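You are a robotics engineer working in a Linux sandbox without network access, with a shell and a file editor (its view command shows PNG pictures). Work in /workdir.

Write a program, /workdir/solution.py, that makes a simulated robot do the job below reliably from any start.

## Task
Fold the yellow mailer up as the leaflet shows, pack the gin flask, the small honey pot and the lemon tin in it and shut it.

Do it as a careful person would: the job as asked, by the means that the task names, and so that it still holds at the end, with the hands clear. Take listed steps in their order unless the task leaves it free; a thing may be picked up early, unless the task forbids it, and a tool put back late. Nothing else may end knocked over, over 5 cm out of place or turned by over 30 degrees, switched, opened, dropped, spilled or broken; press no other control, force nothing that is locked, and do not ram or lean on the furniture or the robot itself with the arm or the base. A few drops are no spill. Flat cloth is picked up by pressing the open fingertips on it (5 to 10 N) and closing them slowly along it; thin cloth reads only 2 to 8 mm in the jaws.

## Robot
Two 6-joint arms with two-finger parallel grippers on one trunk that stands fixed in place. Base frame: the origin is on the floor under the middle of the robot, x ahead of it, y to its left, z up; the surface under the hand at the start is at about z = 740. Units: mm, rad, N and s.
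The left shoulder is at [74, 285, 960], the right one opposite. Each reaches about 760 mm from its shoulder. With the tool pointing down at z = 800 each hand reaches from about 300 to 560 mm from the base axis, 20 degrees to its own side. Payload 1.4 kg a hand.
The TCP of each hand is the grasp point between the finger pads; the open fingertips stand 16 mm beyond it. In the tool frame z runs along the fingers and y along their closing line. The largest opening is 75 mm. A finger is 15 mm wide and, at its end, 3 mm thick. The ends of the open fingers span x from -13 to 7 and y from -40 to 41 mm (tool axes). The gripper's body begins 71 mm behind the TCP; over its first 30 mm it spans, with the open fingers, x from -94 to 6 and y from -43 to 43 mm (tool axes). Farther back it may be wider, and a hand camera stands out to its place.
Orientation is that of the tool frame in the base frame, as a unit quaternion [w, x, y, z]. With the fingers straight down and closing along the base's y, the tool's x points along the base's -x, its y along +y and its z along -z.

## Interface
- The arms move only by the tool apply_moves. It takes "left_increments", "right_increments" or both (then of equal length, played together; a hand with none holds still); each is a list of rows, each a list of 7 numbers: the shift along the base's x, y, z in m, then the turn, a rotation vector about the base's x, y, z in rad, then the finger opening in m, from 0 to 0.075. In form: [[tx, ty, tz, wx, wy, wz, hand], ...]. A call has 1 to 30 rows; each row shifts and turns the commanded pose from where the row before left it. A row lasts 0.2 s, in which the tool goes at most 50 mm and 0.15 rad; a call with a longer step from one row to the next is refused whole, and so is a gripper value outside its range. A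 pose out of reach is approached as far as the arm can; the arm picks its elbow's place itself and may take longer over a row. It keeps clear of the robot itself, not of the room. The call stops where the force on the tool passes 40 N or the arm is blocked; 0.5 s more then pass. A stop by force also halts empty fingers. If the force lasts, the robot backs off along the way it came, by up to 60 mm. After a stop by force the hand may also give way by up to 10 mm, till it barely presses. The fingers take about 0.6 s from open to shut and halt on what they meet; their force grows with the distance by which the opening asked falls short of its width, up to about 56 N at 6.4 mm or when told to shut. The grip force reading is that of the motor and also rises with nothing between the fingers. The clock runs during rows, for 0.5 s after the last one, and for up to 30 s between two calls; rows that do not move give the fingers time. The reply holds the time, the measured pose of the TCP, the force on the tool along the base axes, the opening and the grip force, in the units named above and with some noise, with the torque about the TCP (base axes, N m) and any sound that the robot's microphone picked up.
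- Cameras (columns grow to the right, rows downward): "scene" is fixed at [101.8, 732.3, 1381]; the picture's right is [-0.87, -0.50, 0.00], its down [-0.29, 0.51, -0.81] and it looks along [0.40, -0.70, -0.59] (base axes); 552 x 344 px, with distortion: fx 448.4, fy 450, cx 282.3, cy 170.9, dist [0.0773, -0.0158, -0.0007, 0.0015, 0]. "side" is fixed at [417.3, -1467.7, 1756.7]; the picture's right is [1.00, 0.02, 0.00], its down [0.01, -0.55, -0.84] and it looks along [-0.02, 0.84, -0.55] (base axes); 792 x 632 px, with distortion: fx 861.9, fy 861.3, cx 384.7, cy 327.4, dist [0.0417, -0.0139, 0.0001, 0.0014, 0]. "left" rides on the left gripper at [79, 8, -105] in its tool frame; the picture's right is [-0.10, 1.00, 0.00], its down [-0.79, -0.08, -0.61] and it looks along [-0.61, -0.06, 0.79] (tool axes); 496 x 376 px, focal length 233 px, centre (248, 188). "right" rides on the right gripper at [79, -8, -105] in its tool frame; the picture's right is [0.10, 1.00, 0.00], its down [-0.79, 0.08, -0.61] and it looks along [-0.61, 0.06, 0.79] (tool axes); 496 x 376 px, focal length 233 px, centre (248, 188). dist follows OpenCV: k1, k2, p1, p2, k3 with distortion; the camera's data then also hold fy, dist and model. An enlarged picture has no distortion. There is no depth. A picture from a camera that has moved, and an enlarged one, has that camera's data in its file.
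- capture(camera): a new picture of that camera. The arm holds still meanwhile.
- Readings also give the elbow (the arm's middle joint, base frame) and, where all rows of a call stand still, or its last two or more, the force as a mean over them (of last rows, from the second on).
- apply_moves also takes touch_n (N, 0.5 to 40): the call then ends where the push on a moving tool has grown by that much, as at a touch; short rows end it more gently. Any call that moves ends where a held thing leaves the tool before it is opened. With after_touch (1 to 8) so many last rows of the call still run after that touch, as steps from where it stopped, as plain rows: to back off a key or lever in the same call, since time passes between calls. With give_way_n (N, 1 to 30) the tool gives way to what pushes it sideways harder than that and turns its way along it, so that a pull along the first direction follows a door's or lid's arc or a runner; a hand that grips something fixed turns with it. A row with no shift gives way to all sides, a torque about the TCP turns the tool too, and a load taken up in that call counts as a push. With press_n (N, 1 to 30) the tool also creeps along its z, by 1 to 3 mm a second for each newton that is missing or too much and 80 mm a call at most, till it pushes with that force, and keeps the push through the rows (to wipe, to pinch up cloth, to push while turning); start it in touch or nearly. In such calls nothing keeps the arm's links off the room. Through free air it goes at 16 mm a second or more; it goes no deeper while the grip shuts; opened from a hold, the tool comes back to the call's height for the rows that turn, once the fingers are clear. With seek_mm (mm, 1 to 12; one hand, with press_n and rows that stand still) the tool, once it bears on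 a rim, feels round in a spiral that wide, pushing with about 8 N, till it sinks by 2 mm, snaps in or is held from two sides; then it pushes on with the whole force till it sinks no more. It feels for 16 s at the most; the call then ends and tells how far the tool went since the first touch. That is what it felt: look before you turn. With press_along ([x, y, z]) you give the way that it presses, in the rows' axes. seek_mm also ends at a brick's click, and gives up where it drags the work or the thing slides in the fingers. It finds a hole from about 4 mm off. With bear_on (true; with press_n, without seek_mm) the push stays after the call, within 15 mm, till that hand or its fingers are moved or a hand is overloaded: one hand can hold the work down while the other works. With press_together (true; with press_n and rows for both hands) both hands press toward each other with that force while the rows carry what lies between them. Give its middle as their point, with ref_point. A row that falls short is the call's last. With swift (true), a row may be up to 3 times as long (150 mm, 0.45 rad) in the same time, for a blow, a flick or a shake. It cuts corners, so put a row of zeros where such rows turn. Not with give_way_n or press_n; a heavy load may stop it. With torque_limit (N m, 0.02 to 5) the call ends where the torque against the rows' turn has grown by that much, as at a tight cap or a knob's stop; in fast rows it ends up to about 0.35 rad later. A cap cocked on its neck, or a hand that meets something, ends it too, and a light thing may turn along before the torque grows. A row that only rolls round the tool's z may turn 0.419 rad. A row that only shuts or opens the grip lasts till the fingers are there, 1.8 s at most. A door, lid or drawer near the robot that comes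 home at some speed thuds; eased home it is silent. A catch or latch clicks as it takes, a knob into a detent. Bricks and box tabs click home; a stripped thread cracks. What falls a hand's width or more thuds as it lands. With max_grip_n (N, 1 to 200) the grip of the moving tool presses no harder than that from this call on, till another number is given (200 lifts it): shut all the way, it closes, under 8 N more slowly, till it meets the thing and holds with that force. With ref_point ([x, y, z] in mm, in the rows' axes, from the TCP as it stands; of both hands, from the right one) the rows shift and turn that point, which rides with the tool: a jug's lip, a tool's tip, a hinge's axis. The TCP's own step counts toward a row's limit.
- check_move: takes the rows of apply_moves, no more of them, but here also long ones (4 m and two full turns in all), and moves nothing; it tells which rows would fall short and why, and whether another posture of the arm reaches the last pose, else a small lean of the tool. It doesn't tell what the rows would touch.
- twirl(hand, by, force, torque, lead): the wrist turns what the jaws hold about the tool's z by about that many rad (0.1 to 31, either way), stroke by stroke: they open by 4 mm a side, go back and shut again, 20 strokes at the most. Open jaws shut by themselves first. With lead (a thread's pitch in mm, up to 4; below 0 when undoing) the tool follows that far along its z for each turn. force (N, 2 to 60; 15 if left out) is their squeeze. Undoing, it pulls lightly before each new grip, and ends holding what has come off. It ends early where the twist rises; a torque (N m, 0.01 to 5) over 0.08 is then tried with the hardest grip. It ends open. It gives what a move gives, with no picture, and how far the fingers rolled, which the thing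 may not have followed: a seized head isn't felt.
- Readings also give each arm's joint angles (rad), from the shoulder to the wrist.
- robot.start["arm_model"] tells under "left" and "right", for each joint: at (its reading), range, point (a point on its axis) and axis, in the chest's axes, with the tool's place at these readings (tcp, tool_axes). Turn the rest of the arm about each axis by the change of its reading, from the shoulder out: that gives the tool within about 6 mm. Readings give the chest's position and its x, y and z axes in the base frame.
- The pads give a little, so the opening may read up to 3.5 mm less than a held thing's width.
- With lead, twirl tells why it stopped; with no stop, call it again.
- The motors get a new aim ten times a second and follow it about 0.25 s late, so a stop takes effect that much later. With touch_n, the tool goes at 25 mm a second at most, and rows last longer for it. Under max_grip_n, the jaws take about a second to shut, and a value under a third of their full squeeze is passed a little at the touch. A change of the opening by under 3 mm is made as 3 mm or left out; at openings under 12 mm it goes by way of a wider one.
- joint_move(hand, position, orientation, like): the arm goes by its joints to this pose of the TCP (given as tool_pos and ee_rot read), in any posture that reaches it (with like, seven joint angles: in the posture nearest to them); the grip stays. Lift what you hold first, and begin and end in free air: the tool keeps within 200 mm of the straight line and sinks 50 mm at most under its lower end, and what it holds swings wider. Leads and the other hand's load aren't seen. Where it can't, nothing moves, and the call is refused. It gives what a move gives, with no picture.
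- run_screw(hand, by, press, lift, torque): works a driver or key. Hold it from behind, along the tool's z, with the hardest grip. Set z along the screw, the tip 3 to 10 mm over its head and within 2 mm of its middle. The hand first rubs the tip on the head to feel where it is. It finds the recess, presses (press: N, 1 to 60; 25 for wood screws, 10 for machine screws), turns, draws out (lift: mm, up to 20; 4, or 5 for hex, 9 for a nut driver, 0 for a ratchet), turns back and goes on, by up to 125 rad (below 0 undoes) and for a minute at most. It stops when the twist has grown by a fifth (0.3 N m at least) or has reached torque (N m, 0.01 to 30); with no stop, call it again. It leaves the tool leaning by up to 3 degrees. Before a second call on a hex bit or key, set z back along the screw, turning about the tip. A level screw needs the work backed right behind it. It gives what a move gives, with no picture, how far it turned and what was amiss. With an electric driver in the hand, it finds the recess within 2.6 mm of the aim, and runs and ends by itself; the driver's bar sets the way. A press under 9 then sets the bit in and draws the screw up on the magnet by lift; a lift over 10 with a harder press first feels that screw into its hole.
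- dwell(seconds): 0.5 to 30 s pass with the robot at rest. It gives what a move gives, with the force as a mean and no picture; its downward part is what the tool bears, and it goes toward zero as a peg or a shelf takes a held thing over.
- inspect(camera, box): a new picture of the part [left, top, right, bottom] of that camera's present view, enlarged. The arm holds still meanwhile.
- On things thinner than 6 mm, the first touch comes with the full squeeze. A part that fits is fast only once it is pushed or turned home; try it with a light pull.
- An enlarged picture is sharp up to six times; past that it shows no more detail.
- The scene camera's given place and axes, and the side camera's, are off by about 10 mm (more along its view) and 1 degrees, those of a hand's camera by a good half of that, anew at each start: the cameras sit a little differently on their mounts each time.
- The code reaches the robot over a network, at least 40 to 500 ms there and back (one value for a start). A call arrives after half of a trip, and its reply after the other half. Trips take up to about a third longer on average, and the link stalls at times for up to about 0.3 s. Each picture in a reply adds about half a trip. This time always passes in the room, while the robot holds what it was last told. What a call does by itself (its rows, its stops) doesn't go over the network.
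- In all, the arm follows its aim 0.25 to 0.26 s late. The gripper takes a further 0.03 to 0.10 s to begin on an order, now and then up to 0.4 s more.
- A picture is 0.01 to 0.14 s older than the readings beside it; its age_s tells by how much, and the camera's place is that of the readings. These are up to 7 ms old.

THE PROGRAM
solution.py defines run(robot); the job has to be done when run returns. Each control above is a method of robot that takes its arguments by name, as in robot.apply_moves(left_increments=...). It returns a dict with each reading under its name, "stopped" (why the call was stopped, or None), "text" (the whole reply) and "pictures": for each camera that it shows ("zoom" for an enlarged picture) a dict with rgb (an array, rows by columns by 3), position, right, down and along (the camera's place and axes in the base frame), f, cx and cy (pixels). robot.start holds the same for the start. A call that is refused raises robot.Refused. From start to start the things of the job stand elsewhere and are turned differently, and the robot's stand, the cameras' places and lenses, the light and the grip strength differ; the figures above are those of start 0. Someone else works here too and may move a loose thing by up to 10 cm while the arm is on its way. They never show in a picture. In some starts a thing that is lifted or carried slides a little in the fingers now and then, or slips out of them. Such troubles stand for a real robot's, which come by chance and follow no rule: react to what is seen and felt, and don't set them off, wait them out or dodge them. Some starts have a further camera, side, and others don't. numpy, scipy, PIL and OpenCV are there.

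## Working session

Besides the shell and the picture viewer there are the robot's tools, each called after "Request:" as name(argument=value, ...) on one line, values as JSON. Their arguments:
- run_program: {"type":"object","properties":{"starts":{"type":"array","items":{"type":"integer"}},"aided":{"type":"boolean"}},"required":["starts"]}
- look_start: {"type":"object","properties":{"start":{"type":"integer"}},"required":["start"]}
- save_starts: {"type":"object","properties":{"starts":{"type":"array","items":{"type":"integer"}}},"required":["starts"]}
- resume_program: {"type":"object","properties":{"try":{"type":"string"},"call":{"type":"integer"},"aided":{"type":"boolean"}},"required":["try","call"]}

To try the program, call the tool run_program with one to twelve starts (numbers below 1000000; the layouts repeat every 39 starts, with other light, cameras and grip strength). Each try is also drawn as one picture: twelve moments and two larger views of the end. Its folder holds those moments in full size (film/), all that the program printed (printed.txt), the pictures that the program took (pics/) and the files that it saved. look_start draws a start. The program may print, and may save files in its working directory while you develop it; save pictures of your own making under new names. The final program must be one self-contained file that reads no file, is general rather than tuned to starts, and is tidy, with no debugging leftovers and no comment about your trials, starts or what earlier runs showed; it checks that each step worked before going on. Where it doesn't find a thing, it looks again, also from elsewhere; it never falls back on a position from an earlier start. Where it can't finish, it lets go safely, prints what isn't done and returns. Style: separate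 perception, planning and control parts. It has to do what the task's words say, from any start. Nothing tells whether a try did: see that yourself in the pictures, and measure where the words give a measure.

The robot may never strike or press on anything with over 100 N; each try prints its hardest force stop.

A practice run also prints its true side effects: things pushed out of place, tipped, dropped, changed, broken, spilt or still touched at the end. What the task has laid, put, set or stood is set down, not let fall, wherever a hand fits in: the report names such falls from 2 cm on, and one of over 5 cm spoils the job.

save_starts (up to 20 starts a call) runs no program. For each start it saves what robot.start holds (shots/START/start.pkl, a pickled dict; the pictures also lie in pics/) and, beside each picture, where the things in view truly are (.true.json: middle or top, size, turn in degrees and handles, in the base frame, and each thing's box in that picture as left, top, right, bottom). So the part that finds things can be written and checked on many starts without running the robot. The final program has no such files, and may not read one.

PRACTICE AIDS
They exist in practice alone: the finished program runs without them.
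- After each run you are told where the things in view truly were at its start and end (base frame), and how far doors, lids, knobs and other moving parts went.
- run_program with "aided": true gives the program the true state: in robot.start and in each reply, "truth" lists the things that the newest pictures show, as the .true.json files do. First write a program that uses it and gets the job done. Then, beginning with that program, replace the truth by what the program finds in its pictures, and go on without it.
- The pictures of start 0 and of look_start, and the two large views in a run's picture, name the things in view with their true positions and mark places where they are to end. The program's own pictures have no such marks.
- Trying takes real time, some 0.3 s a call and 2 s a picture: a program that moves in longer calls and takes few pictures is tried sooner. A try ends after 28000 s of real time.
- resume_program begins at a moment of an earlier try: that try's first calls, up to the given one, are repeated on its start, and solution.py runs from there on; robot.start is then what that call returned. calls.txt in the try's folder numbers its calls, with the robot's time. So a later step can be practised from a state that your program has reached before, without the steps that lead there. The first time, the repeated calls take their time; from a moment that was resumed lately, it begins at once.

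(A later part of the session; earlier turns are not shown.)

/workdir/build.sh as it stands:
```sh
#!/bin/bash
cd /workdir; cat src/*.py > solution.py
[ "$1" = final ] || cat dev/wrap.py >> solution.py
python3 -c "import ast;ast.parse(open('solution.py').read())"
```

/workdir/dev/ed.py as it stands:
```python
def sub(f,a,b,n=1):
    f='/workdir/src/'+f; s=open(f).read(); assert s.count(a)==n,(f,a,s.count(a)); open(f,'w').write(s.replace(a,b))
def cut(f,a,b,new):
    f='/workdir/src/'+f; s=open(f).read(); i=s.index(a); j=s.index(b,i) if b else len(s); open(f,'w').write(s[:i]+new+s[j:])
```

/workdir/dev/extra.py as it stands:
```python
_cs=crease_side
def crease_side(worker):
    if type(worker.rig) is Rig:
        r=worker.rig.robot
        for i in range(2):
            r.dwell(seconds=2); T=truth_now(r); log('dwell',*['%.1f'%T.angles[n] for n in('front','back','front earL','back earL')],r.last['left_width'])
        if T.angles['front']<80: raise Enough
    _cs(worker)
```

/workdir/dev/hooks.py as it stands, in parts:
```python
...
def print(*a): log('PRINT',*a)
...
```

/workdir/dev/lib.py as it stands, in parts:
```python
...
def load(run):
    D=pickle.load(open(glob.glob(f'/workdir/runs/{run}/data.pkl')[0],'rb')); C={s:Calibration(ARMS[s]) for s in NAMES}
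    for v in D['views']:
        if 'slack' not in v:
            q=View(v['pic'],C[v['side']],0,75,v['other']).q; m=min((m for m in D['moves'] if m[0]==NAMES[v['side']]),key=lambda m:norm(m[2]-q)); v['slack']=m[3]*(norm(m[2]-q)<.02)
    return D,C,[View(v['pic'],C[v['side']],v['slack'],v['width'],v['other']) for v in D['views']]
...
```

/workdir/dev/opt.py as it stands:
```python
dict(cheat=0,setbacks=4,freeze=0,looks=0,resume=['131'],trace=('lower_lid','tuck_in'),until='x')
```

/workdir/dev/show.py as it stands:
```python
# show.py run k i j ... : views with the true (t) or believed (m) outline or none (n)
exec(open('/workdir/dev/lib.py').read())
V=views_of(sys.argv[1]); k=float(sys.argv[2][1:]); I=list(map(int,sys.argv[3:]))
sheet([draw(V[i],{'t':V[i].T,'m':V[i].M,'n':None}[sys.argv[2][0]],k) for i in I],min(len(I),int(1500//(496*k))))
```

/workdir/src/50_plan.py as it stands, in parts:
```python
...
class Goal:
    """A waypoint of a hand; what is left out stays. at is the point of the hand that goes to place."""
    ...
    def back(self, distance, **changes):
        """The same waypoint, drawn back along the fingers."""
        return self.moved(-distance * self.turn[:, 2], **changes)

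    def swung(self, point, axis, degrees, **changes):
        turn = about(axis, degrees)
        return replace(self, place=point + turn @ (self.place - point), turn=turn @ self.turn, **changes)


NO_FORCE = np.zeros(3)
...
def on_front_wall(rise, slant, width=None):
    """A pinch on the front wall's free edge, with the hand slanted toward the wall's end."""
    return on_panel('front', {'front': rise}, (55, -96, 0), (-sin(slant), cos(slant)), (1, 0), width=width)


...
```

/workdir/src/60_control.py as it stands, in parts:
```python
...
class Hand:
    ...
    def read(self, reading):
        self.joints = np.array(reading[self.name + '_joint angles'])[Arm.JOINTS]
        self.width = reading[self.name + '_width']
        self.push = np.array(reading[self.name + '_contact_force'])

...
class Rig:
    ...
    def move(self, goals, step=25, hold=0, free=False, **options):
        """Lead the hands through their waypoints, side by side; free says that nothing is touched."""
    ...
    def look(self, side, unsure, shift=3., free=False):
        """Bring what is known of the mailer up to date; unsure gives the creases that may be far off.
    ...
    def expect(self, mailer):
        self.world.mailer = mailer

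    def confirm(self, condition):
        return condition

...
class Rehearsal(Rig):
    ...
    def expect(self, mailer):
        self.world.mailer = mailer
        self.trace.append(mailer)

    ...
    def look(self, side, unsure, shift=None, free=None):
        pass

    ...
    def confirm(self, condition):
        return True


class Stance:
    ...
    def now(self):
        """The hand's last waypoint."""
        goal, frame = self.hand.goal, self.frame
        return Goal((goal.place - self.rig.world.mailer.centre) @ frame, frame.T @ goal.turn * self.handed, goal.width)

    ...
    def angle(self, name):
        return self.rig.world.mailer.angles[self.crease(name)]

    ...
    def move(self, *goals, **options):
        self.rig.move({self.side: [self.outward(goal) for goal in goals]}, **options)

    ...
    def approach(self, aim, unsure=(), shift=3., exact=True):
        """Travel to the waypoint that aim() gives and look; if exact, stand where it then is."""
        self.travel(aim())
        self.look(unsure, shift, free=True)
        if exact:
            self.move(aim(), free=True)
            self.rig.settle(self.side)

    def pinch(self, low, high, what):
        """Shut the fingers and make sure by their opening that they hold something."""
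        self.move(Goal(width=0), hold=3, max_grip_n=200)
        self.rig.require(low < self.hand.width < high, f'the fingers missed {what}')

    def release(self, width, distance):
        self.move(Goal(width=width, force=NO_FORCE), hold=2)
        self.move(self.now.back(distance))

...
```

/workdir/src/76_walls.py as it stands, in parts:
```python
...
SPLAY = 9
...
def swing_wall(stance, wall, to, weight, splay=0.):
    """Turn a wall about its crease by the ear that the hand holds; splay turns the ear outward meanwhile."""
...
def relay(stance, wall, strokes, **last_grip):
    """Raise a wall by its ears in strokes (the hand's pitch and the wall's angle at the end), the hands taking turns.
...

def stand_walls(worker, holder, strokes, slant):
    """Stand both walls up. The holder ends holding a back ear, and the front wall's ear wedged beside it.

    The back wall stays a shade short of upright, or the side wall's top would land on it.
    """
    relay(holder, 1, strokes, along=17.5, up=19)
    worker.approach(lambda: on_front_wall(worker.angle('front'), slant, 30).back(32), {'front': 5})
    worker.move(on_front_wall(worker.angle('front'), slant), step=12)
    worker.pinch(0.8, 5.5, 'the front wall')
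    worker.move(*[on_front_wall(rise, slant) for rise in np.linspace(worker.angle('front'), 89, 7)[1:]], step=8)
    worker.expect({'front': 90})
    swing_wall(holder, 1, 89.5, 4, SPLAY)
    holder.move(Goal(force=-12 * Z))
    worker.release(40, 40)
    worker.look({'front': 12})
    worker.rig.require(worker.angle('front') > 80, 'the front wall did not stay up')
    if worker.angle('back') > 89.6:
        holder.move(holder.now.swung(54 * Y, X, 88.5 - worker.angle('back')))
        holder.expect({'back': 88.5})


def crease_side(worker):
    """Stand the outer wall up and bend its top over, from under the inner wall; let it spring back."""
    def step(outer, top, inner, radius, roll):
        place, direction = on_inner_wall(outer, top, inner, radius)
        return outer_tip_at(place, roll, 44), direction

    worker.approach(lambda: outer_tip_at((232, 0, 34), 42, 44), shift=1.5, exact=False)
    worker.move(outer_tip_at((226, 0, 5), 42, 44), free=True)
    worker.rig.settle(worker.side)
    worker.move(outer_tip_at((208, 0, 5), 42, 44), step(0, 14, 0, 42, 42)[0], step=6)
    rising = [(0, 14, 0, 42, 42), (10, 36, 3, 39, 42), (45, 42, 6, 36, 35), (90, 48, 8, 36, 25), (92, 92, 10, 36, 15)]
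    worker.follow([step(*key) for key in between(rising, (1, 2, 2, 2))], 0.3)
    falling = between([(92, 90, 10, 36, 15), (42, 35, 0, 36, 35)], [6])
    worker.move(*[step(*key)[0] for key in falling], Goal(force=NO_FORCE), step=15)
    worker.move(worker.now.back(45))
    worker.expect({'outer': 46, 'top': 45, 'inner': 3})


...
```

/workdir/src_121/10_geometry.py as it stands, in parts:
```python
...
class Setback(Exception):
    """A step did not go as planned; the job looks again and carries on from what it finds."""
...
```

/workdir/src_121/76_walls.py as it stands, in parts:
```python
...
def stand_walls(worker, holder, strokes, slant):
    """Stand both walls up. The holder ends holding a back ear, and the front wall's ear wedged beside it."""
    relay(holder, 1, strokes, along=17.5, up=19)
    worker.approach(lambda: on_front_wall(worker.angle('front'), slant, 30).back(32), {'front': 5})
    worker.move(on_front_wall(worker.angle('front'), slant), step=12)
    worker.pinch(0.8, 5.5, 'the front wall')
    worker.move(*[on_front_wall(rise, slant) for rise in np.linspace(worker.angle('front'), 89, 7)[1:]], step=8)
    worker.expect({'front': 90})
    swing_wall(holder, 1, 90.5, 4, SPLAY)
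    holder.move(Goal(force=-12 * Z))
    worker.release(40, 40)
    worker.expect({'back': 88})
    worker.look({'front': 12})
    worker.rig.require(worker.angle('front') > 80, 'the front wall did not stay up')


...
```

```bash
cd /workdir && cat dev/lib.py | head -40 | cut -c1-220; cat dev/hooks.py | cut -c1-200 | head -120
```

```text
import glob,pickle,json,time,sys
exec(''.join(open(f).read() for f in sorted(glob.glob('/workdir/src/*.py'))))
np.set_printoptions(precision=1,suppress=True,linewidth=220)
def start(k): return pickle.load(open(f'/workdir/shots/{k%39}/start.pkl','rb'))
def truths(k):
    T={}
    for f in glob.glob(f'/workdir/shots/{k%39}/pics/*.true.json'): T.update({t['name']:t for t in json.load(open(f))['things']})
    return T
class Fake:
    """perfect robot without pictures"""
    class Refused(Exception): pass
    def __init__(s,k): s.start=start(k); s.r=dict(s.start); s.rows=0
    def apply_moves(s,**kw):
        for side,h in NAMES.items():
            if h+'_increments' in kw:
                A=ARMS[side]; p,R=A.pose(np.array(s.r[h+'_joint angles'])[A.JOINTS]); p=p-16*R[:,2]
                for r in kw[h+'_increments']: p=p+1000*np.array(r[:3]); R=rotation_of(np.array(r[3:6]))@R; s.rows+=1
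                s.r[h+'_joint angles']=np.insert(A.solve(p+16*R[:,2],R)[0],2,0); s.r[h+'_width']=r[6]*1000
        return s.r
    def capture(s,camera): return s.start
exec(open('/workdir/dev/truth.py').read())
def load(run):
    D=pickle.load(open(glob.glob(f'/workdir/runs/{run}/data.pkl')[0],'rb')); C={s:Calibration(ARMS[s]) for s in NAMES}
    for v in D['views']:
        if 'slack' not in v:
            q=View(v['pic'],C[v['side']],0,75,v['other']).q; m=min((m for m in D['moves'] if m[0]==NAMES[v['side']]),key=lambda m:norm(m[2]-q)); v['slack']=m[3]*(norm(m[2]-q)<.02)
    return D,C,[View(v['pic'],C[v['side']],v['slack'],v['width'],v['other']) for v in D['views']]
def calibrated(k):
    D,C,V=load(f'094_start{k}'); m,c,n=pickle.load(open('/workdir/dev/cal094.pkl','rb'))[k]; M=Mailer(*m); T=true_mailer(D['views'][-1]['truth'],True)
    for s in C: C[s].value=c[s]
    for v,a in zip(V,n): v.nudge=a; v.aim(); v.mask()
    return D,V,M,(lambda p:M.centre+about(Z,M.yaw-T.yaw)@(vec(*p)-T.centre)),M.yaw-T.yaw
def views_of(run):
    D=pickle.load(open(glob.glob(f'/workdir/runs/{run}*/data.pkl')[0],'rb')); V=[]
    for d in D['views']:
        c=Calibration(ARMS[d['side']]); c.value=d['cal']; v=View({**d['pic'],'rgb':cv2.imdecode(d['pic']['rgb'],1)},c,d['slack'],d['width'],d['other'])
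        v.T=d['T'] and Mailer(*d['T']); v.M=d['M'] and Mailer(*d['M']); v.d=d; V.append(v)
    return V
exec(open('/workdir/dev/truth.py').read())
LOG=[None]; DATA={'views':[],'moves':[],'fits':[]}; DEV={'tf':None}
OPT=eval(open('/workdir/dev/opt.py').read())
def log(*a):
    if LOG[0] is None: LOG[0]=open('log.txt','w')
    print_(*a,file=LOG[0],flush=True)
import builtins; print_=builtins.print
def print(*a): log('PRINT',*a)
class Spy:
    def __init__(s,r): s.r=r; s.start=r.start; s.Refused=r.Refused; s.last=r.start; s.n=0; s.truth={}; s.fresh={}; s.note(r.start)
    def note(s,r): s.fresh={t['name']:t for t in r.get('truth',[])}; s.truth.update(s.fresh)
    def __getattr__(s,k):
        def f(**kw):
            s.n+=1; r=getattr(s.r,k)(**kw); s.last=r; s.note(r)
            if r.get('stopped') or 'short by' in r['text']: log(s.n,'STOP',(r['stopped'] or '')[8:75],[l[l.rfind('('):] for l in r['text'].split('\n') if 'short by' in l][:1],caller()); DATA['moves'].
            for l in r['text'].split('\n'):
                if l.startswith('heard'): log(s.n,l)
            return r
        return f
def caller():
    return '<'.join(f'{f.name}:{f.lineno}' for f in traceback.extract_stack()[::-1] if f.name in globals() and f.name not in('caller','run','view','look','log','together','play','_run') and f.name[0]!
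def ab(n): return {'front ear':'fe','back ear':'be','outer':'o','top':'t','inner':'i','wing':'w'}.get(n[:-1],n[:-1])+n[-1]
def truth_now(spy):
    T=spy.truth
    if 'yellow mailer' not in T or DEV['tf'] is None: return None
    M=true_mailer(T); F=spy.fresh; num=0j
    for n,t in F.items():
        if n in SHORT and PANELS[SHORT[n]][0]=='base': num+=complex(t['pivot'][0]-M.x,t['pivot'][1]-M.y)*complex(*PANELS[SHORT[n]][1][:2]).conjugate()
    if abs(num): M.yaw+=0.5*wrap(np.degrees(np.angle(num))-M.yaw)
    p=DEV['tf'](M.centre); return M.at(p[0],p[1],M.yaw+DEV['dy'])
def compare(rig,tol=5):
    T=truth_now(rig.robot); M=rig.world.mailer
    if T is None: return ''
    fresh={SHORT[n] for n in rig.robot.fresh if n in SHORT}
    return 'err%s '%np.r_[T.local(M.centre)[:2],wrap(M.yaw-T.yaw)]+' '.join(f'{ab(n)}={M.angles[n]:.0f}/{T.angles[n]:.0f}' for n in CREASES if n in fresh and abs(M.angles[n]-T.angles[n])>tol)
def state(rig,names=None):
    T=truth_now(rig.robot)
    if T is None: T=rig.world.mailer
    return ' '.join(f'{ab(n)}={a:.0f}' for n,a in T.angles.items() if (abs(a)>2.5 if names is None else ab(n) in names))
def cheat(rig):
    T=truth_now(rig.robot)
    if T is not None and OPT.get('cheat'):
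        rig.world.mailer.angles.update({SHORT[n]:t['now'] for n,t in rig.robot.fresh.items() if n in SHORT})
        if OPT['cheat']>1: rig.world.mailer=rig.world.mailer.at(*T.pose)
_view=Rig.view
def view(s,side,picture=None):
    picture=picture or s.robot.capture(camera=NAMES[side])['pictures'][NAMES[side]]
    v=_view(s,side,picture); T=truth_now(s.robot); M=s.world.mailer
    pic={k:(cv2.imencode('.png',a)[1] if k=='rgb' else a) for k,a in picture.items()}
    DATA['views'].append(dict(side=side,pic=pic,width=v.width,slack=s.hands[side].slack.copy(),other=v.obstacles,T=T and (*T.pose,T.angles),M=M and (*M.pose,dict(M.angles)),
        things={n:(t.x,t.y,t.yaw,t.floor) for n,t in s.world.things.items()},tt={n:(*DEV['tf'](s.robot.truth[t]['centre']),s.robot.truth[t]['yaw']+90+DEV['dy'],s.robot.truth[t].get('tilt')) for n,t in
        cal=s.hands[side].calibration.value.copy(),n=s.robot.n,who=caller())); return v
Rig.view=view
_Fit=Fit.__init__
def fit_init(s,*a,**k): _Fit(s,*a,**k); DEV['fit']=s
Fit.__init__=fit_init
_look=Rig.look
def look(s,side,unsure,shift=3.,free=False):
    before=s.world.mailer; tip=s.hands[side].tip()
    try: _look(s,side,unsure,shift,free)
    finally:
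        f=DEV['fit']; log(f"  {s.robot.n} v{len(DATA['views'])-1} look {caller().split('<')[0].split(':')[0][:10]} {NAMES[side][0]} q{f.quality:.2f}/{f.expected} d{np.r_[before.local(f.mailer.centre)[
Rig.look=look
_play=Rig.play
def play(s,plans,goals,hold,free,options):
    _play(s,plans,goals,hold,free,options); st=[f for f in traceback.extract_stack()[::-1] if f.name in globals() and f.name not in('play','together')]
    DATA.setdefault('cmd',[]).extend((s.robot.n,k,free,h.command.copy(),h.joints.copy(),h.push,s.robot.last[h.name+'_wrist_torque'],h.goal.force,h.goal.place-h.tip(),st[0].name) for k,h in s.hands.ite
    if any(f.name==OPT.get('stop') for f in st): raise Enough
    if (st[0].name in OPT.get('trace',()) or st[0].name=='follow' and st[1].name in OPT.get('trace',())) and not free:
        M=s.world.mailer; T=truth_now(s.robot) or M; old=DEV.setdefault('ang',{}); ch={n:a for n,a in T.angles.items() if abs(a-old.get(n,0))>=1.5}; old.update(ch)
        box=np.r_[M.local(T.centre)[:2],wrap(T.yaw-M.yaw)]; mv=norm(box-old.get('box',0))>2
        if mv: old['box']=box
        I=lambda v:','.join('%.0f'%a for a in v)
        log('  .',s.robot.n,st[0].name[:8],*[f"{NAMES[k][0]} {I(M.local(s.hands[k].tip()))} lag {I((s.hands[k].goal.place-s.hands[k].tip())@M.turn)} w{s.hands[k].width:.1f}" for k in plans],'box '+I(b
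        if OPT.get('shot')==s.robot.n: pass
Rig.play=play
_calibrate=calibrate
def calibrate(m,views):
    m=_calibrate(m,views); spy=DEV['spy']
    if m and 'yellow mailer' in spy.truth:
        T=true_mailer(spy.truth,True); DEV['frame']=(m.centre,T.centre,m.yaw-T.yaw); frame()
    return m
def frame():
    a,b,dy=DEV['frame']; DEV['dy']=dy; DEV['tf']=lambda p:a+about(Z,dy)@(vec(*p)-b)
def describe(k): return k.func.__name__+' '+' '.join(f'{a[0]}={np.round(b[-1]) if a=="poses" else np.round([b.x,b.y]) if a=="target" else np.round(b) if isinstance(b,(tuple,float)) else b}' for a,b in
def save(rig):
    w=rig.world; d=dict(mailer=(*w.mailer.pose,w.mailer.angles,w.mailer.locked),things=[vars(t) for t in w.things.values()],fixtures=[vars(b) for b in w.fixtures],counter=w.counter,done=w.packed,frame
        hands={s:({k:v for k,v in vars(h).items() if k not in('arm','calibration','goal')},vars(h.goal),(h.calibration.value,h.calibration.information)) for s,h in rig.hands.items()},base=DEV.get('bas
    pickle.dump(d,open(f's{rig.robot.n}.pkl','wb')); DATA['world']=d
def restore(rig,f):
    d=pickle.load(open(f,'rb')); rig.world=World(Mailer(*d['mailer']),{t['name']:Thing(**t) for t in d['things']},[Block(**b) for b in d['fixtures']],d['counter'],d['done'])
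    if len(d['mailer'])==4: rig.world.mailer.locked=tuple(e for e,m in ENDS.items() if d['mailer'][3]['top'+m]+d['mailer'][3]['inner'+m]>160)
    for s,(a,g,c) in d['hands'].items(): h=rig.hands[s]; vars(h).update(a); h.goal=Goal(**g); h.calibration.value,h.calibration.information=c
    rig.robot.truth={**d['truth'],**rig.robot.truth}
    if d['frame']: DEV['frame']=d['frame']; frame()
class Enough(BaseException): pass
_plan=plan
def plan(rig,work):
    save(rig); t=time.process_time()
    if work.name==OPT.get('until') or DEV.get('setbacks',0)>=OPT.get('setbacks',99): raise Enough
    k=_plan(rig,work); log(f'{rig.robot.n} DO',describe(k),'%.1fs'%(time.process_time()-t)); return k
_survey=survey
def survey(rig):
    if rig.robot.start['clock']>5:
        import glob
        def off(f):
            try: d=pickle.load(open(f,'rb'))
            except Exception: return 9
            return sum(norm(d['hands'][k][0]['joints']-rig.hands[k].joints) for k in NAMES)
        f=min([f for r in OPT['resume'] for f in glob.glob(f'/workdir/runs/{r}*/s*.pkl')],key=off); log('RESUME',f,'%.4f'%off(f))
        restore(rig,f); rig.robot.n=int(f.split('/s')[-1][:-4])
    else:
        _survey(rig); w=rig.world; log(rig.robot.n,'SURVEY',w.mailer.pose,vec(*w.counter),[(b.centre-b.turn@b.half)[:2] for b in w.fixtures[1:]],things(rig))
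def things(rig):
    T=rig.robot.truth
    return ' '.join(f"{n}:{t.foot[:2].round()}"+(f"e{norm((t.foot-DEV['tf'](T[TN[n]]['centre']))[:2]):.0f}" if DEV['tf'] and TN[n] in T else '') for n,t in rig.world.things.items())
def inbox(rig):
    T=truth_now(rig.robot); U=rig.robot.truth
    return ' '.join(f"{n}{T.local(DEV['tf'](U[TN[n]]['centre'])).round()}"+(f"y{wrap(U[TN[n]]['yaw']+90+DEV['dy']-T.yaw):.0f}" if n=='flask' else '')+('' if TN[n] in rig.robot.fresh else '?') for n in
_take_stock=take_stock
```

```bash
cd /workdir && cat > dev/sw.py <<'E'
import pickle,glob,sys,numpy as np
for run in sys.argv[1:]:
  for d in sorted(glob.glob(f'/workdir/runs/{run}_start*')):
    try: V=pickle.load(open(d+'/data.pkl','rb'))['views']
    except Exception: continue
    for i,v in enumerate(V):
        if v['who'].startswith('stand_walls') and v['T'] and i+1<len(V) and not V[i+1]['who'].startswith('stand_walls'):
            o=[]
            for w in V[i:i+3]:
                T=w['T'][3]; o.append(f"{w['who'][:6]} f{T['front']:.1f} b{T['back']:.1f} est{w['M'][3]['back']:.1f} t{max(T['topR'],T['topL']):.0f}")
            print(d.split('/')[-1],*o,sep=' | '); break
E
python3 dev/sw.py 129 131 133 | cut -c1-150
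```

```text
129_start44 | stand_ f88.8 b89.0 est88.0 t18 | crease f88.8 b88.9 est90.0 t18 | roll_s f89.0 b88.7 est89.9 t41
129_start45 | stand_ f87.9 b89.3 est88.0 t15 | crease f87.9 b89.2 est86.9 t15 | roll_s f88.1 b89.1 est89.9 t48
129_start46 | stand_ f88.0 b90.7 est88.0 t18 | crease f88.1 b90.7 est89.2 t18 | roll_s f88.2 b90.5 est91.0 t48
129_start49 | stand_ f88.7 b90.2 est88.0 t18 | crease f88.8 b90.1 est89.8 t18 | roll_s f88.9 b90.0 est90.6 t48
129_start50 | stand_ f87.3 b90.6 est88.0 t21 | crease f87.3 b90.5 est89.4 t21 | roll_s f87.4 b90.4 est90.5 t43
129_start52 | stand_ f88.1 b90.0 est88.0 t21 | crease f88.1 b89.9 est90.2 t21 | roll_s f88.2 b89.8 est89.7 t49
129_start53 | stand_ f88.8 b88.1 est88.0 t16 | crease f88.9 b88.0 est88.4 t16 | roll_s f89.1 b87.8 est89.2 t46
129_start54 | stand_ f87.9 b90.5 est88.0 t21 | crease f88.0 b90.4 est90.5 t21 | roll_s f88.0 b90.3 est90.1 t48
129_start55 | stand_ f88.4 b90.2 est88.0 t13 | crease f88.5 b90.2 est89.6 t13 | roll_s f88.7 b90.0 est90.9 t40
129_start56 | stand_ f88.3 b90.0 est88.0 t16 | crease f88.4 b89.9 est88.0 t16 | roll_s f88.6 b89.7 est90.2 t48
129_start57 | stand_ f85.1 b91.5 est88.0 t18 | crease f85.1 b91.5 est91.1 t18 | roll_s f85.1 b91.4 est91.3 t35
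129_start59 | stand_ f88.2 b90.9 est88.0 t16 | crease f88.3 b90.8 est90.4 t16 | roll_s f88.5 b90.6 est89.9 t48
131_start39 | stand_ f88.2 b89.7 est88.0 t8 | crease f88.3 b89.7 est89.6 t8 | roll_s f88.5 b89.5 est90.0 t34
131_start60 | stand_ f89.0 b87.9 est88.0 t14 | crease f89.1 b87.8 est86.9 t14 | roll_s f89.3 b87.5 est87.5 t48
131_start63 | stand_ f88.1 b90.3 est88.0 t19 | crease f88.2 b90.2 est90.4 t19 | roll_s f88.4 b90.0 est89.8 t48
131_start66 | stand_ f87.9 b89.0 est88.0 t18 | crease f88.0 b88.9 est89.0 t18 | roll_s f88.2 b88.7 est89.4 t48
131_start67 | stand_ f87.2 b91.6 est88.0 t16 | crease f87.2 b91.6 est91.7 t16 | roll_s f87.2 b91.5 est91.9 t34
131_start68 | stand_ f88.4 b90.0 est88.0 t17 | crease f88.4 b90.0 est89.6 t17 | roll_s f88.6 b89.8 est90.6 t46
131_start69 | stand_ f88.3 b89.8 est88.0 t17 | crease f88.4 b89.8 est89.7 t17 | roll_s f88.6 b89.7 est90.3 t48
131_start70 | stand_ f88.6 b90.4 est88.0 t16 | crease f88.6 b90.4 est90.1 t16 | roll_s f88.8 b90.3 est90.5 t47
131_start71 | stand_ f88.5 b88.4 est88.0 t18 | crease f88.6 b88.3 est87.8 t18 | roll_s f88.6 b88.2 est88.1 t49
131_start72 | stand_ f88.2 b90.0 est88.0 t17 | crease f88.3 b89.9 est89.8 t17 | roll_s f88.4 b89.8 est89.7 t48
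133_start100 | stand_ f88.4 b88.2 est89.5 t16 | crease f88.5 b88.2 est89.0 t16 | roll_s f88.7 b88.0 est88.1 t39
133_start106 | stand_ f88.2 b89.9 est89.5 t17 | crease f49.2 b87.3 est88.5 t17 | roll_s f49.2 b87.1 est86.9 t21
133_start42 | stand_ f84.6 b90.5 est89.5 t16 | crease f48.2 b88.5 est88.5 t16 | roll_s f48.2 b88.3 est87.7 t19
133_start51 | stand_ f88.2 b88.8 est89.5 t22 | crease f81.2 b88.0 est88.5 t22 | roll_s f81.2 b87.9 est88.5 t25
133_start65 | stand_ f81.9 b90.5 est89.5 t13 | crease f48.5 b89.3 est88.5 t13 | roll_s f48.5 b89.0 est88.8 t15
133_start73 | stand_ f84.7 b90.4 est89.5 t15 | crease f47.5 b87.5 est88.5 t15 | roll_s f47.5 b87.4 est86.9 t17
133_start75 | stand_ f87.9 b90.7 est89.5 t19 | crease f49.1 b87.7 est88.5 t19 | roll_s f49.1 b87.4 est87.8 t21
133_start77 | stand_ f89.0 b89.8 est89.5 t18 | crease f49.9 b88.3 est88.5 t18 | roll_s f49.9 b88.1 est88.1 t21
133_start78 | stand_ f48.2 b89.9 est89.5 t17 | take_s f48.0 b42.9 est89.0 t17 | take_s f48.0 b42.9 est89.0 t17
133_start96 | stand_ f83.5 b90.2 est89.5 t17 | crease f48.6 b87.9 est88.5 t17 | roll_s f48.6 b87.7 est87.3 t17
```

```bash
cd /workdir && cat > /tmp/e.py <<'E'
exec(open('/workdir/dev/ed.py').read())
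sub('76_walls.py','''wedged beside it.

    The back wall stays a shade short of upright, or the side wall's top would land on it.
    """''','''wedged beside it."""''')
sub('76_walls.py',"swing_wall(holder, 1, 89.5, 4, SPLAY)","swing_wall(holder, 1, 90.5, 4, SPLAY)")
sub('76_walls.py',"""    if worker.angle('back') > 89.6:
        holder.move(holder.now.swung(54 * Y, X, 88.5 - worker.angle('back')))
        holder.expect({'back': 88.5})
""","")
sub('76_walls.py',"""    holder.move(Goal(force=-12 * Z))
    worker.release(40, 40)
""","""    holder.move(Goal(force=-12 * Z))
    holder.expect({'back': 89.5})
    worker.release(40, 40)
""")
E
python3 /tmp/e.py; sed -i "s/if abs(a-old.get(n,0))>=1.5}/if abs(a-old.get(n,0))>=OPT.get('fine',1.5)}/" dev/hooks.py; grep -n "old.update(ch)" dev/hooks.py | cut -c1-50; grep "log('  .'" dev/hooks.py; grep "DO lock_first" runs/131_start67/log.txt runs/129_start57/log.txt| head; grep -n "def on_ear" -A22 src/50_plan.py
```

```text
70:        M=s.world.mailer; T=truth_now(s.robot) 
        log('  .',s.robot.n,st[0].name[:8],*[f"{NAMES[k][0]} {I(M.local(s.hands[k].tip()))} lag {I((s.hands[k].goal.place-s.hands[k].tip())@M.turn)} w{s.hands[k].width:.1f}" for k in plans],'box '+I(box) if mv else '',*[f'{ab(n)}={a:.0f}' for n,a in ch.items()])
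runs/131_start67/log.txt:210 DO lock_first_side s=1 s=[(45, 43), (52, 90)] s=25 0.3s
runs/131_start67/log.txt:314 DO lock_first_side s=1 s=[(45, 43), (52, 90)] s=25 0.2s
runs/131_start67/log.txt:351 DO lock_first_side s=1 s=[(45, 43), (52, 90)] s=42 0.2s
runs/131_start67/log.txt:397 DO lock_first_side s=1 s=[(45, 43), (52, 90)] s=42 0.1s
runs/129_start57/log.txt:263 DO lock_first_side s=-1 s=[(44, 26), (48, 60), (52, 90)] s=25 0.5s
runs/129_start57/log.txt:380 DO lock_first_side s=-1 s=[(45, 43), (52, 90)] s=25 0.1s
runs/129_start57/log.txt:419 DO lock_first_side s=1 s=[(45, 43), (52, 90)] s=25 0.3s
319:def on_ear(wall, rise, fold, pitch, along=26, up=24):
320-    """A pinch on the upright ear of the front (-1) or back (1) wall, which has risen by some degrees."""
321-    place = (90 + up * cos(fold), wall * (54 + along * cos(rise) - up * sin(rise)), along * sin(rise) + up * cos(rise))
322-    return Goal(place, facing(0, pitch), 30, at=-2 * Z)
323-
324-
325-def on_front_wall(rise, slant, width=None):
326-    """A pinch on the front wall's free edge, with the hand slanted toward the wall's end."""
327-    return on_panel('front', {'front': rise}, (55, -96, 0), (-sin(slant), cos(slant)), (1, 0), width=width)
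328-
329-
330-def on_inner_wall(outer, top, inner, radius, gap=CARD / 2):
331-    return outside_of('innerR', {'outerR': outer, 'topR': top, 'innerR': inner}, (158.2 + radius, 0), gap)
332-
333-
334-def outer_tip_at(place, roll, width, **rest):
335-    """The outer finger's lowest corner at a place beside the middle of a side wall."""
336-    return Goal(np.asarray(place) - 4 * Y, leaning(35, roll), width, at=(5, -width / 2, 0), **rest)
337-
338-
339-def astride_wall(outer, inner, **rest):
340-    """The outer fingertip at one place and the inner one at another."""
341-    span = inner - np.asarray(outer)
```

```bash
cd /workdir && sed -i "s/\*\[f'{ab(n)}={a:.0f}' for n,a in ch.items()\])/*[f'{ab(n)}={a:.{int(\"fine\" in OPT)}f}' for n,a in ch.items()])/" dev/hooks.py && cat > /tmp/e.py <<'E'
exec(open('/workdir/dev/ed.py').read())
sub('76_walls.py',"""    holder.move(Goal(force=-12 * Z))
""","""    for weight in (6, 8, 10, 12):
        holder.move(Goal(force=-weight * Z))
""")
E
python3 /tmp/e.py; echo "dict(cheat=0,setbacks=1,freeze=1,looks=1,resume=['131'],trace=('swing_wall','stand_walls'),stop='crease_side',fine=0.3)" > dev/opt.py; ./build.sh; python3 -c "
import ast;ast.parse(open('dev/hooks.py').read())"
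```

```text
(no output)
```

Request:
resume_program(try="131_start67", call=210, aided=true)

```text
start 67: the program ran to its end; ended at 589 s after 39 calls; force stops 0; side effects: kit box left back ear is still touched; kit box left front ear is still touched; picture: runs/134_start67/film.png
truly, at the start (base frame, mm): yellow mailer middle [474.0, 3.0, 741.0], turned -81.0 degrees; gin flask middle [329.0, 405.0, 751.0], turned 36.0 degrees; yellow mailer inside top [478.0, 4.0, 743.0], turned -81.0 degrees; small honey pot middle [297.0, -264.0, 756.0], turned 32.0 degrees; lemon tin middle [279.0, -26.0, 749.0], turned 77.0 degrees; yellow mailer right front ear middle [412.0, -122.0, 741.0], turned to -0.0 degrees (shut 90.0, open 0.0); yellow mailer front wall middle [393.0, -10.0, 741.0], turned to 0.0 degrees (shut 90.0, open 0.0); yellow mailer left front ear middle [375.0, 102.0, 741.0], turned to -0.0 degrees (shut 90.0, open 0.0); yellow mailer right outer wall middle [494.0, -118.0, 741.0], turned to -0.0 degrees (shut 90.0, open 0.0); yellow mailer left inner wall middle [444.0, 187.0, 741.0], turned to 0.0 degrees (shut 90.0, open 0.0); yellow mailer right wall top middle [500.0, -150.0, 741.0], turned to 0.0 degrees (shut 90.0, open 0.0); yellow mailer left wall top middle [449.0, 156.0, 741.0], turned to 0.0 degrees (shut 90.0, open 0.0); yellow mailer left outer wall middle [454.0, 124.0, 741.0], turned to -0.0 degrees (shut 90.0, open 0.0); yellow mailer right inner wall middle [505.0, -181.0, 741.0], turned to 0.0 degrees (shut 90.0, open 0.0); yellow mailer right back ear middle [573.0, -96.0, 741.0], turned to 0.0 degrees (shut 90.0, open 0.0); yellow mailer back wall middle [556.0, 17.0, 741.0], turned to -0.0 degrees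 (shut 90.0, open 0.0)
truly, at the end (base frame, mm): yellow mailer middle [410.0, -7.0, 741.0], turned -91.0 degrees; gin flask middle [329.0, 405.0, 751.0], turned 36.0 degrees; yellow mailer inside top [414.0, -7.0, 743.0], turned -91.0 degrees; small honey pot middle [297.0, -264.0, 756.0], turned 32.0 degrees; lemon tin middle [368.0, -384.0, 749.0], turned 77.0 degrees; yellow mailer left back ear middle [443.0, 86.0, 769.0], turned to 81.6 degrees (shut 90.0, open 0.0); yellow mailer left outer wall middle [413.0, 116.0, 742.0], turned to 0.3 degrees (shut 90.0, open 0.0); yellow mailer left front ear middle [381.0, 84.0, 770.0], turned to 89.8 degrees (shut 90.0, open 0.0); yellow mailer right inner wall middle [406.0, -191.0, 753.0], turned to 3.6 degrees (shut 90.0, open 0.0); yellow mailer left wall top middle [414.0, 148.0, 743.0], turned to 15.0 degrees (shut 90.0, open 0.0); yellow mailer left lid wing middle [465.0, 95.0, 853.0], turned to 0.2 degrees (shut 90.0, open 0.0); yellow mailer right wall top middle [407.0, -161.0, 743.0], turned to 15.6 degrees (shut 90.0, open 0.0); yellow mailer left inner wall middle [415.0, 178.0, 753.0], turned to 3.9 degrees (shut 90.0, open 0.0); yellow mailer back wall middle [464.0, -8.0, 771.0], turned to 90.9 degrees (shut 90.0, open 0.0); yellow mailer right outer wall middle [407.0, -129.0, 742.0], turned to 0.4 degrees (shut 90.0, open 0.0); yellow mailer front wall middle [355.0, -5.0, 770.0], turned to 87.8 degrees (shut 90.0, open 0.0)
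truly, parts that move: yellow mailer right front ear turns from 90 (shut) to 0 (open) degrees: -0 at the start, -0 to 89.3 on the way, 89.3 at the end; yellow mailer front wall turns from 90 (shut) to 0 (open) degrees: 0 at the start, 0 to 87.8 on the way, 87.8 at the end; yellow mailer left front ear turns from 90 (shut) to 0 (open) degrees: -0 at the start, -0 to 89.8 on the way, 89.8 at the end; yellow mailer right outer wall turns from 90 (shut) to 0 (open) degrees: -0 at the start, -0 to 0.5 on the way, 0.4 at the end; yellow mailer left inner wall turns from 90 (shut) to 0 (open) degrees: 0 at the start, 0 to 3.9 on the way, 3.9 at the end; yellow mailer right wall top turns from 90 (shut) to 0 (open) degrees: 0 at the start, 0 to 15.6 on the way, 15.6 at the end; yellow mailer left wall top turns from 90 (shut) to 0 (open) degrees: 0 at the start, 0 to 15 on the way, 15 at the end; yellow mailer left outer wall turns from 90 (shut) to 0 (open) degrees: -0 at the start, -0 to 0.4 on the way, 0.3 at the end
```

```bash
cd /workdir && tail -22 runs/134_start67/log.txt | cut -c1-170; ls runs/134_start67/film | tail -3
```

```text
RESUME /workdir/runs/131_start67/s210.pkl 0.0020
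210 DO lock_first_side s=1 s=[(45, 43), (52, 90)] s=25 0.3s
  213 v0 look pinch_ear r q0.97/125 d[-1.1  3.3  0.3] tip[-0.  -0.3 -0.1] err[-0.   3.1  0.1] 
  . 218 swing_wa r 90,55,36 lag -1,3,-2 w2.1 box -1,-3,-0 front=45.4 back=42.3 feR=89.3 beR=90.0 oR=0.5 tR=15.6 iR=3.5 feL=89.8 beL=94.4 oL=0.4 tL=15.0 iL=3.8
  219 v1 look relay r q0.93/83 d[ 0.9 -4.4  0.6] tip[0. 0. 0.] err[ 1.9 -1.2  0.8] 
  222 v2 look pinch_ear l q0.99/93 d[-0.9  1.1 -1.4] tip[ 0.5 -0.3  0.3] err[ 1.  -0.2 -0.7] 
  233 v3 look stand_wall r q0.95/106 d[-0.1 -0.8  0.7] tip[ 0.3  0.1 -0.9] err[ 0.8 -1.   0.1] 
  . 237 stand_wa r 57,-84,32 lag -2,0,-2 w31.1 box -1,1,-0 beL=89.6
  . 238 stand_wa r 57,-84,32 lag -2,-0,-2 w2.3  front=44.4
  . 239 stand_wa r 56,-55,45 lag -1,-0,-3 w2.3  front=87.7
  . 240 swing_wa l -90,38,18 lag 0,-1,-1 w2.1  back=90.6 beL=81.5
  . 241 stand_wa l -90,38,18 lag -0,-0,-0 w2.1 
  . 242 stand_wa l -90,38,18 lag 0,-1,-1 w2.1  back=90.9
  . 243 stand_wa l -90,37,17 lag -1,1,1 w2.1 
  . 244 stand_wa l -89,36,17 lag -1,1,1 w2.1 
  . 245 stand_wa r 56,-54,44 lag -1,-0,-2 w40.5 
  . 246 stand_wa r 72,-55,79 lag 0,0,-0 w40.5 
  247 v4 look stand_wall r q0.86/95 d[ 1.6 -0.5  0.1] tip[0. 0. 0.] err[ 2.5 -2.5  0.1] 
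END calls 249 cpu 1 clock 589.2
09_576s.png
10_589s.png
11_589s.png
```

```bash
cd /workdir && python3 dev/show.py 134_start67 t2.2 4 && python3 -c "
from PIL import Image; print(Image.open('runs/134_start67/film/11_589s.png').size)"
```

```text
(640, 400)
```

View /workdir/v/a.png

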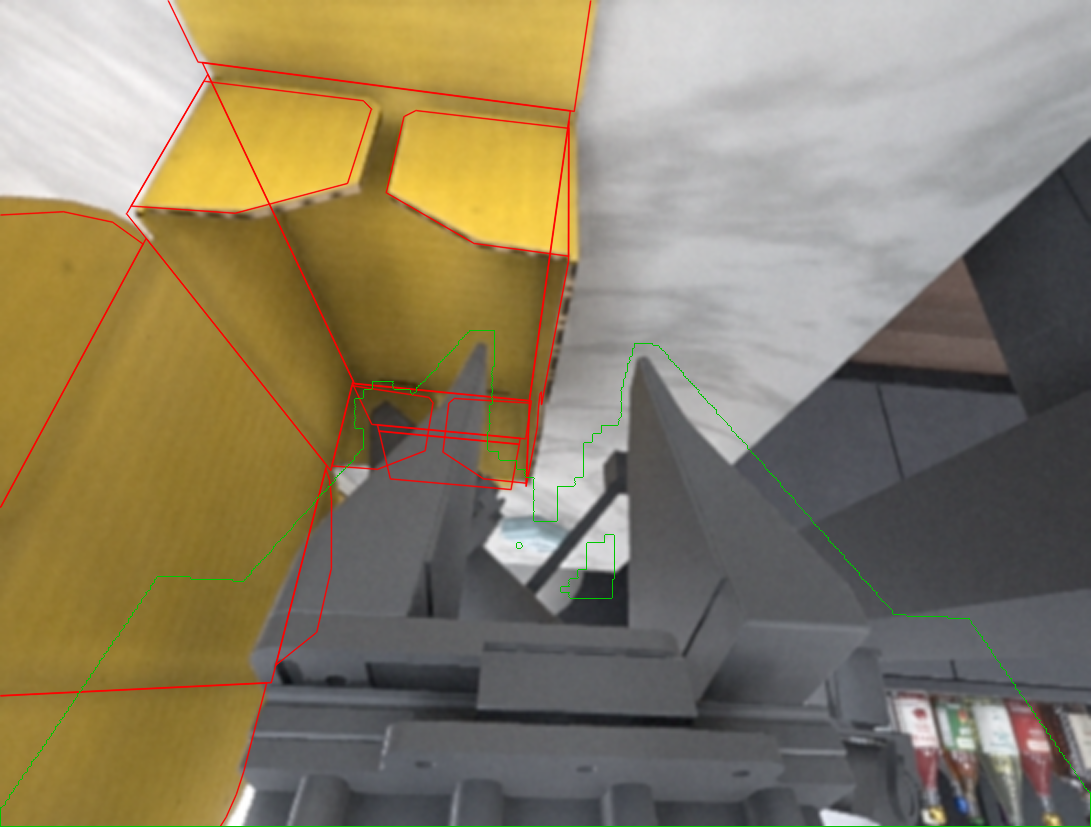

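```bash
cd /workdir && cat > /tmp/e.py <<'E'
exec(open('/workdir/dev/ed.py').read())
cut('76_walls.py',"def stand_walls(","def crease_side(",'''def stand_walls(worker, holder, strokes, slant):
    """Stand both walls up. The holder ends holding a back ear, and the front wall's ear wedged beside it.

    Pressed down too hard, the back wall leans in, and the side wall's top would land on it.
    """
    relay(holder, 1, strokes, along=17.5, up=19)
    start, rise = holder.now, holder.angle('back')
    for weight in (11, 7, 9):
        worker.approach(lambda: on_front_wall(worker.angle('front'), slant, 30).back(32), {'front': 5})
        worker.move(on_front_wall(worker.angle('front'), slant), step=12)
        worker.pinch(0.8, 5.5, 'the front wall')
        worker.move(*[on_front_wall(angle, slant) for angle in np.linspace(worker.angle('front'), 89, 7)[1:]], step=8)
        worker.expect({'front': 90})
        swing_wall(holder, 1, 90.5, 4, SPLAY)
        holder.move(Goal(force=-weight * Z))
        holder.expect({'back': 89})
        worker.release(40, 40)
        worker.look({'front': 12})
        if worker.rig.confirm(worker.angle('front') > 80 and worker.angle('back') < 90.9 - 9*(weight==11)):
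            return
        worker.move(worker.now.back(30))
        holder.move(replace(start, width=0, force=NO_FORCE), step=6)
        holder.expect({'back': rise, 'back ear': 90, 'front': 48})
    raise Setback('the walls did not stand upright')


''')
E
python3 /tmp/e.py;  echo "dict(cheat=0,setbacks=1,freeze=1,looks=1,resume=['131'],trace=('swing_wall','stand_walls'),until='lock the second side')" > dev/opt.py; ./build.sh; grep "DO\|STOCK\|PRINT" runs/133_start74/log.txt | head -8 | cut -c1-200;  grep "DO\|STOCK\|PRINT" runs/133_start103/log.txt | tail -13 | head -6| cut -c1-200; grep -B3 -A3 "missed the tin" runs/133_start51/log.txt | cut -c1-200; OMP_NUM_THREADS=1 python3 dev/st.py v 133_start74:-1 133_start103:-1 | cut -c1-200
```

```text
40 DO park s=1 n=pot g=[15. 10.] t=[ 380. -425.] y=15.0 2.1s
 54 v22 STOCK q0.92 [ 235. -161.  -87.] err[-0.5  3.  -0.4]  |  
PRINT Setback while trying to crease the ears and flaps: no way was found to crease the ears and flaps.
 64 v24 STOCK q0.96 [ 234. -161.  -87.] err[-0.9  1.6 -0.1]  |  
PRINT Setback while trying to crease the ears and flaps: no way was found to crease the ears and flaps.
 74 v26 STOCK q0.95 [ 234. -161.  -87.] err[-0.7  2.3 -0.2]  |  
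PRINT Setback while trying to crease the ears and flaps: no way was found to crease the ears and flaps.
 84 v28 STOCK q0.95 [ 234. -161.  -87.] err[-0.7  1.9 -0.2]  |  
 203 v55 STOCK q0.98 [ 369. -145.  -89.] err[-2.6 -1.  -0. ] tR=23/17 iR=0/6 | feR=90 beR=90 tR=17 iR=6 feL=95 beL=95 tL=14 
203 DO slide_by_ear s=1 e=1 f=1 w=-1 p=10 p=[ 390. -125.  -80.] 0.6s
 221 v59 STOCK q0.97 [ 386. -126.  -80.] err[-3.3 -0.6  0.1] tR=23/17 iR=0/6 | feR=90 beR=90 tR=17 iR=6 feL=95 beL=95 tL=14 
221 DO crease_front_wall s=1 s=[(-24, 28), (-16, 61), (-12, 94)] 0.4s
 256 v66 STOCK q0.97 [ 387. -128.  -79.] err[-3.1 -0.6  0.5] tR=24/17 iR=0/6 | front=46 feR=89 beR=90 tR=17 iR=6 feL=90 beL=95 tL=14 
PRINT Setback while trying to lock the first side: no way was found to lock the first side.
48 DO crease_ear s=1 e=1 f=1 w=1 p=0 0.1s
 68 v23 STOCK q0.96 [390.  76. -99.] err[ 0.4 -0.6  0.3]  | beR=96 
68 DO park s=1 n=tin g=[15. 10.] t=[ 380. -375.] y=15.0 0.6s
PRINT Setback while trying to crease the ears and flaps: the fingers missed the tin.
   at ['park:1982', 'pick:1963', 'require:1653'] beR=96
 84 v26 STOCK q0.98 [390.  76. -99.] err[ 0.6 -0.3  0.3]  | beR=96 
84 DO park s=1 n=tin g=[15. 10.] t=[ 380. -375.] y=15.0 0.6s
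133_start74 cpu 0 n 1 sl 0 pk 0 [ 234. -161.  -87.] FAIL crease the ears and flaps: no way was found to crease the ears and flaps plan<plan_work<require
   FAIL crease the ears and flaps: no way was found to crease the ears and flaps plan<plan_work<require
133_start103 cpu 42 n 1 sl 0 pk 0 [ 387. -128.  -79.] FAIL lock the first side: no way was found to lock the first side plan<plan_work<require
   FAIL lock the first side: no way was found to lock the first side plan<plan_work<require
```

Request:
resume_program(try="131_start67", call=210, aided=true)

```text
start 67: the program ran to its end; ended at 683 s after 91 calls; force stops 0; side effects: none; picture: runs/135_start67/film.png
truly, at the start (base frame, mm): yellow mailer middle [474.0, 3.0, 741.0], turned -81.0 degrees; gin flask middle [329.0, 405.0, 751.0], turned 36.0 degrees; yellow mailer inside top [478.0, 4.0, 743.0], turned -81.0 degrees; small honey pot middle [297.0, -264.0, 756.0], turned 32.0 degrees; lemon tin middle [279.0, -26.0, 749.0], turned 77.0 degrees; yellow mailer right front ear middle [412.0, -122.0, 741.0], turned to -0.0 degrees (shut 90.0, open 0.0); yellow mailer front wall middle [393.0, -10.0, 741.0], turned to 0.0 degrees (shut 90.0, open 0.0); yellow mailer left front ear middle [375.0, 102.0, 741.0], turned to -0.0 degrees (shut 90.0, open 0.0); yellow mailer right outer wall middle [494.0, -118.0, 741.0], turned to -0.0 degrees (shut 90.0, open 0.0); yellow mailer left inner wall middle [444.0, 187.0, 741.0], turned to 0.0 degrees (shut 90.0, open 0.0); yellow mailer right wall top middle [500.0, -150.0, 741.0], turned to 0.0 degrees (shut 90.0, open 0.0); yellow mailer left wall top middle [449.0, 156.0, 741.0], turned to 0.0 degrees (shut 90.0, open 0.0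); yellow mailer left outer wall middle [454.0, 124.0, 741.0], turned to -0.0 degrees (shut 90.0, open 0.0); yellow mailer right inner wall middle [505.0, -181.0, 741.0], turned to 0.0 degrees (shut 90.0, open 0.0); yellow mailer right back ear middle [573.0, -96.0, 741.0], turned to 0.0 degrees (shut 90.0, open 0.0); yellow mailer back wall middle [556.0, 17.0, 741.0], turned to -0.0 degrees (shut 90.0, open 0.0)
truly, at the end (base frame, mm): yellow mailer middle [417.0, -12.0, 741.0], turned -86.0 degrees; gin flask middle [329.0, 405.0, 751.0], turned 36.0 degrees; yellow mailer inside top [421.0, -11.0, 743.0], turned -86.0 degrees; small honey pot middle [297.0, -264.0, 756.0], turned 32.0 degrees; lemon tin middle [368.0, -384.0, 749.0], turned 77.0 degrees; yellow mailer left lid wing middle [463.0, 95.0, 853.0], turned to 0.2 degrees (shut 90.0, open 0.0); yellow mailer right lid wing middle [478.0, -111.0, 853.0], turned to 0.0 degrees (shut 90.0, open 0.0); yellow mailer right wall top middle [423.0, -102.0, 800.0], turned to 77.4 degrees (shut 90.0, open 0.0); yellow mailer tuck flap middle [470.0, -8.0, 930.0], turned to -0.0 degrees (shut 90.0, open 0.0); yellow mailer left front ear middle [378.0, 76.0, 771.0], turned to 89.6 degrees (shut 90.0, open 0.0); yellow mailer right front ear middle [392.0, -104.0, 771.0], turned to 89.5 degrees (shut 90.0, open 0.0); yellow mailer left inner wall middle [403.0, 173.0, 754.0], turned to 3.9 degrees (shut 90.0, open 0.0); yellow mailer right outer wall middle [424.0, -105.0, 771.0], turned to 89.6 degrees (shut 90.0, open 0.0); yellow mailer right inner wall middle [423.0, -98.0, 772.0], turned to 101.8 degrees (shut 90.0, open 0.0); yellow mailer left back ear middle [440.0, 81.0, 769.0], turned to 88.5 degrees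 (shut 90.0, open 0.0); yellow mailer left wall top middle [405.0, 143.0, 743.0], turned to 15.0 degrees (shut 90.0, open 0.0)
truly, parts that move: yellow mailer right front ear turns from 90 (shut) to 0 (open) degrees: -0 at the start, -0 to 91.5 on the way, 89.5 at the end; yellow mailer front wall turns from 90 (shut) to 0 (open) degrees: 0 at the start, 0 to 88 on the way, 86.5 at the end; yellow mailer left front ear turns from 90 (shut) to 0 (open) degrees: -0 at the start, -0 to 89.8 on the way, 89.6 at the end; yellow mailer right outer wall turns from 90 (shut) to 0 (open) degrees: -0 at the start, -0 to 90.5 on the way, 89.6 at the end; yellow mailer left inner wall turns from 90 (shut) to 0 (open) degrees: 0 at the start, 0 to 3.9 on the way, 3.9 at the end; yellow mailer right wall top turns from 90 (shut) to 0 (open) degrees: 0 at the start, 0 to 86 on the way, 77.4 at the end; yellow mailer left wall top turns from 90 (shut) to 0 (open) degrees: 0 at the start, 0 to 15 on the way, 15 at the end; yellow mailer left outer wall turns from 90 (shut) to 0 (open) degrees: -0 at the start, -0 to 1.5 on the way, 0.7 at the end
```

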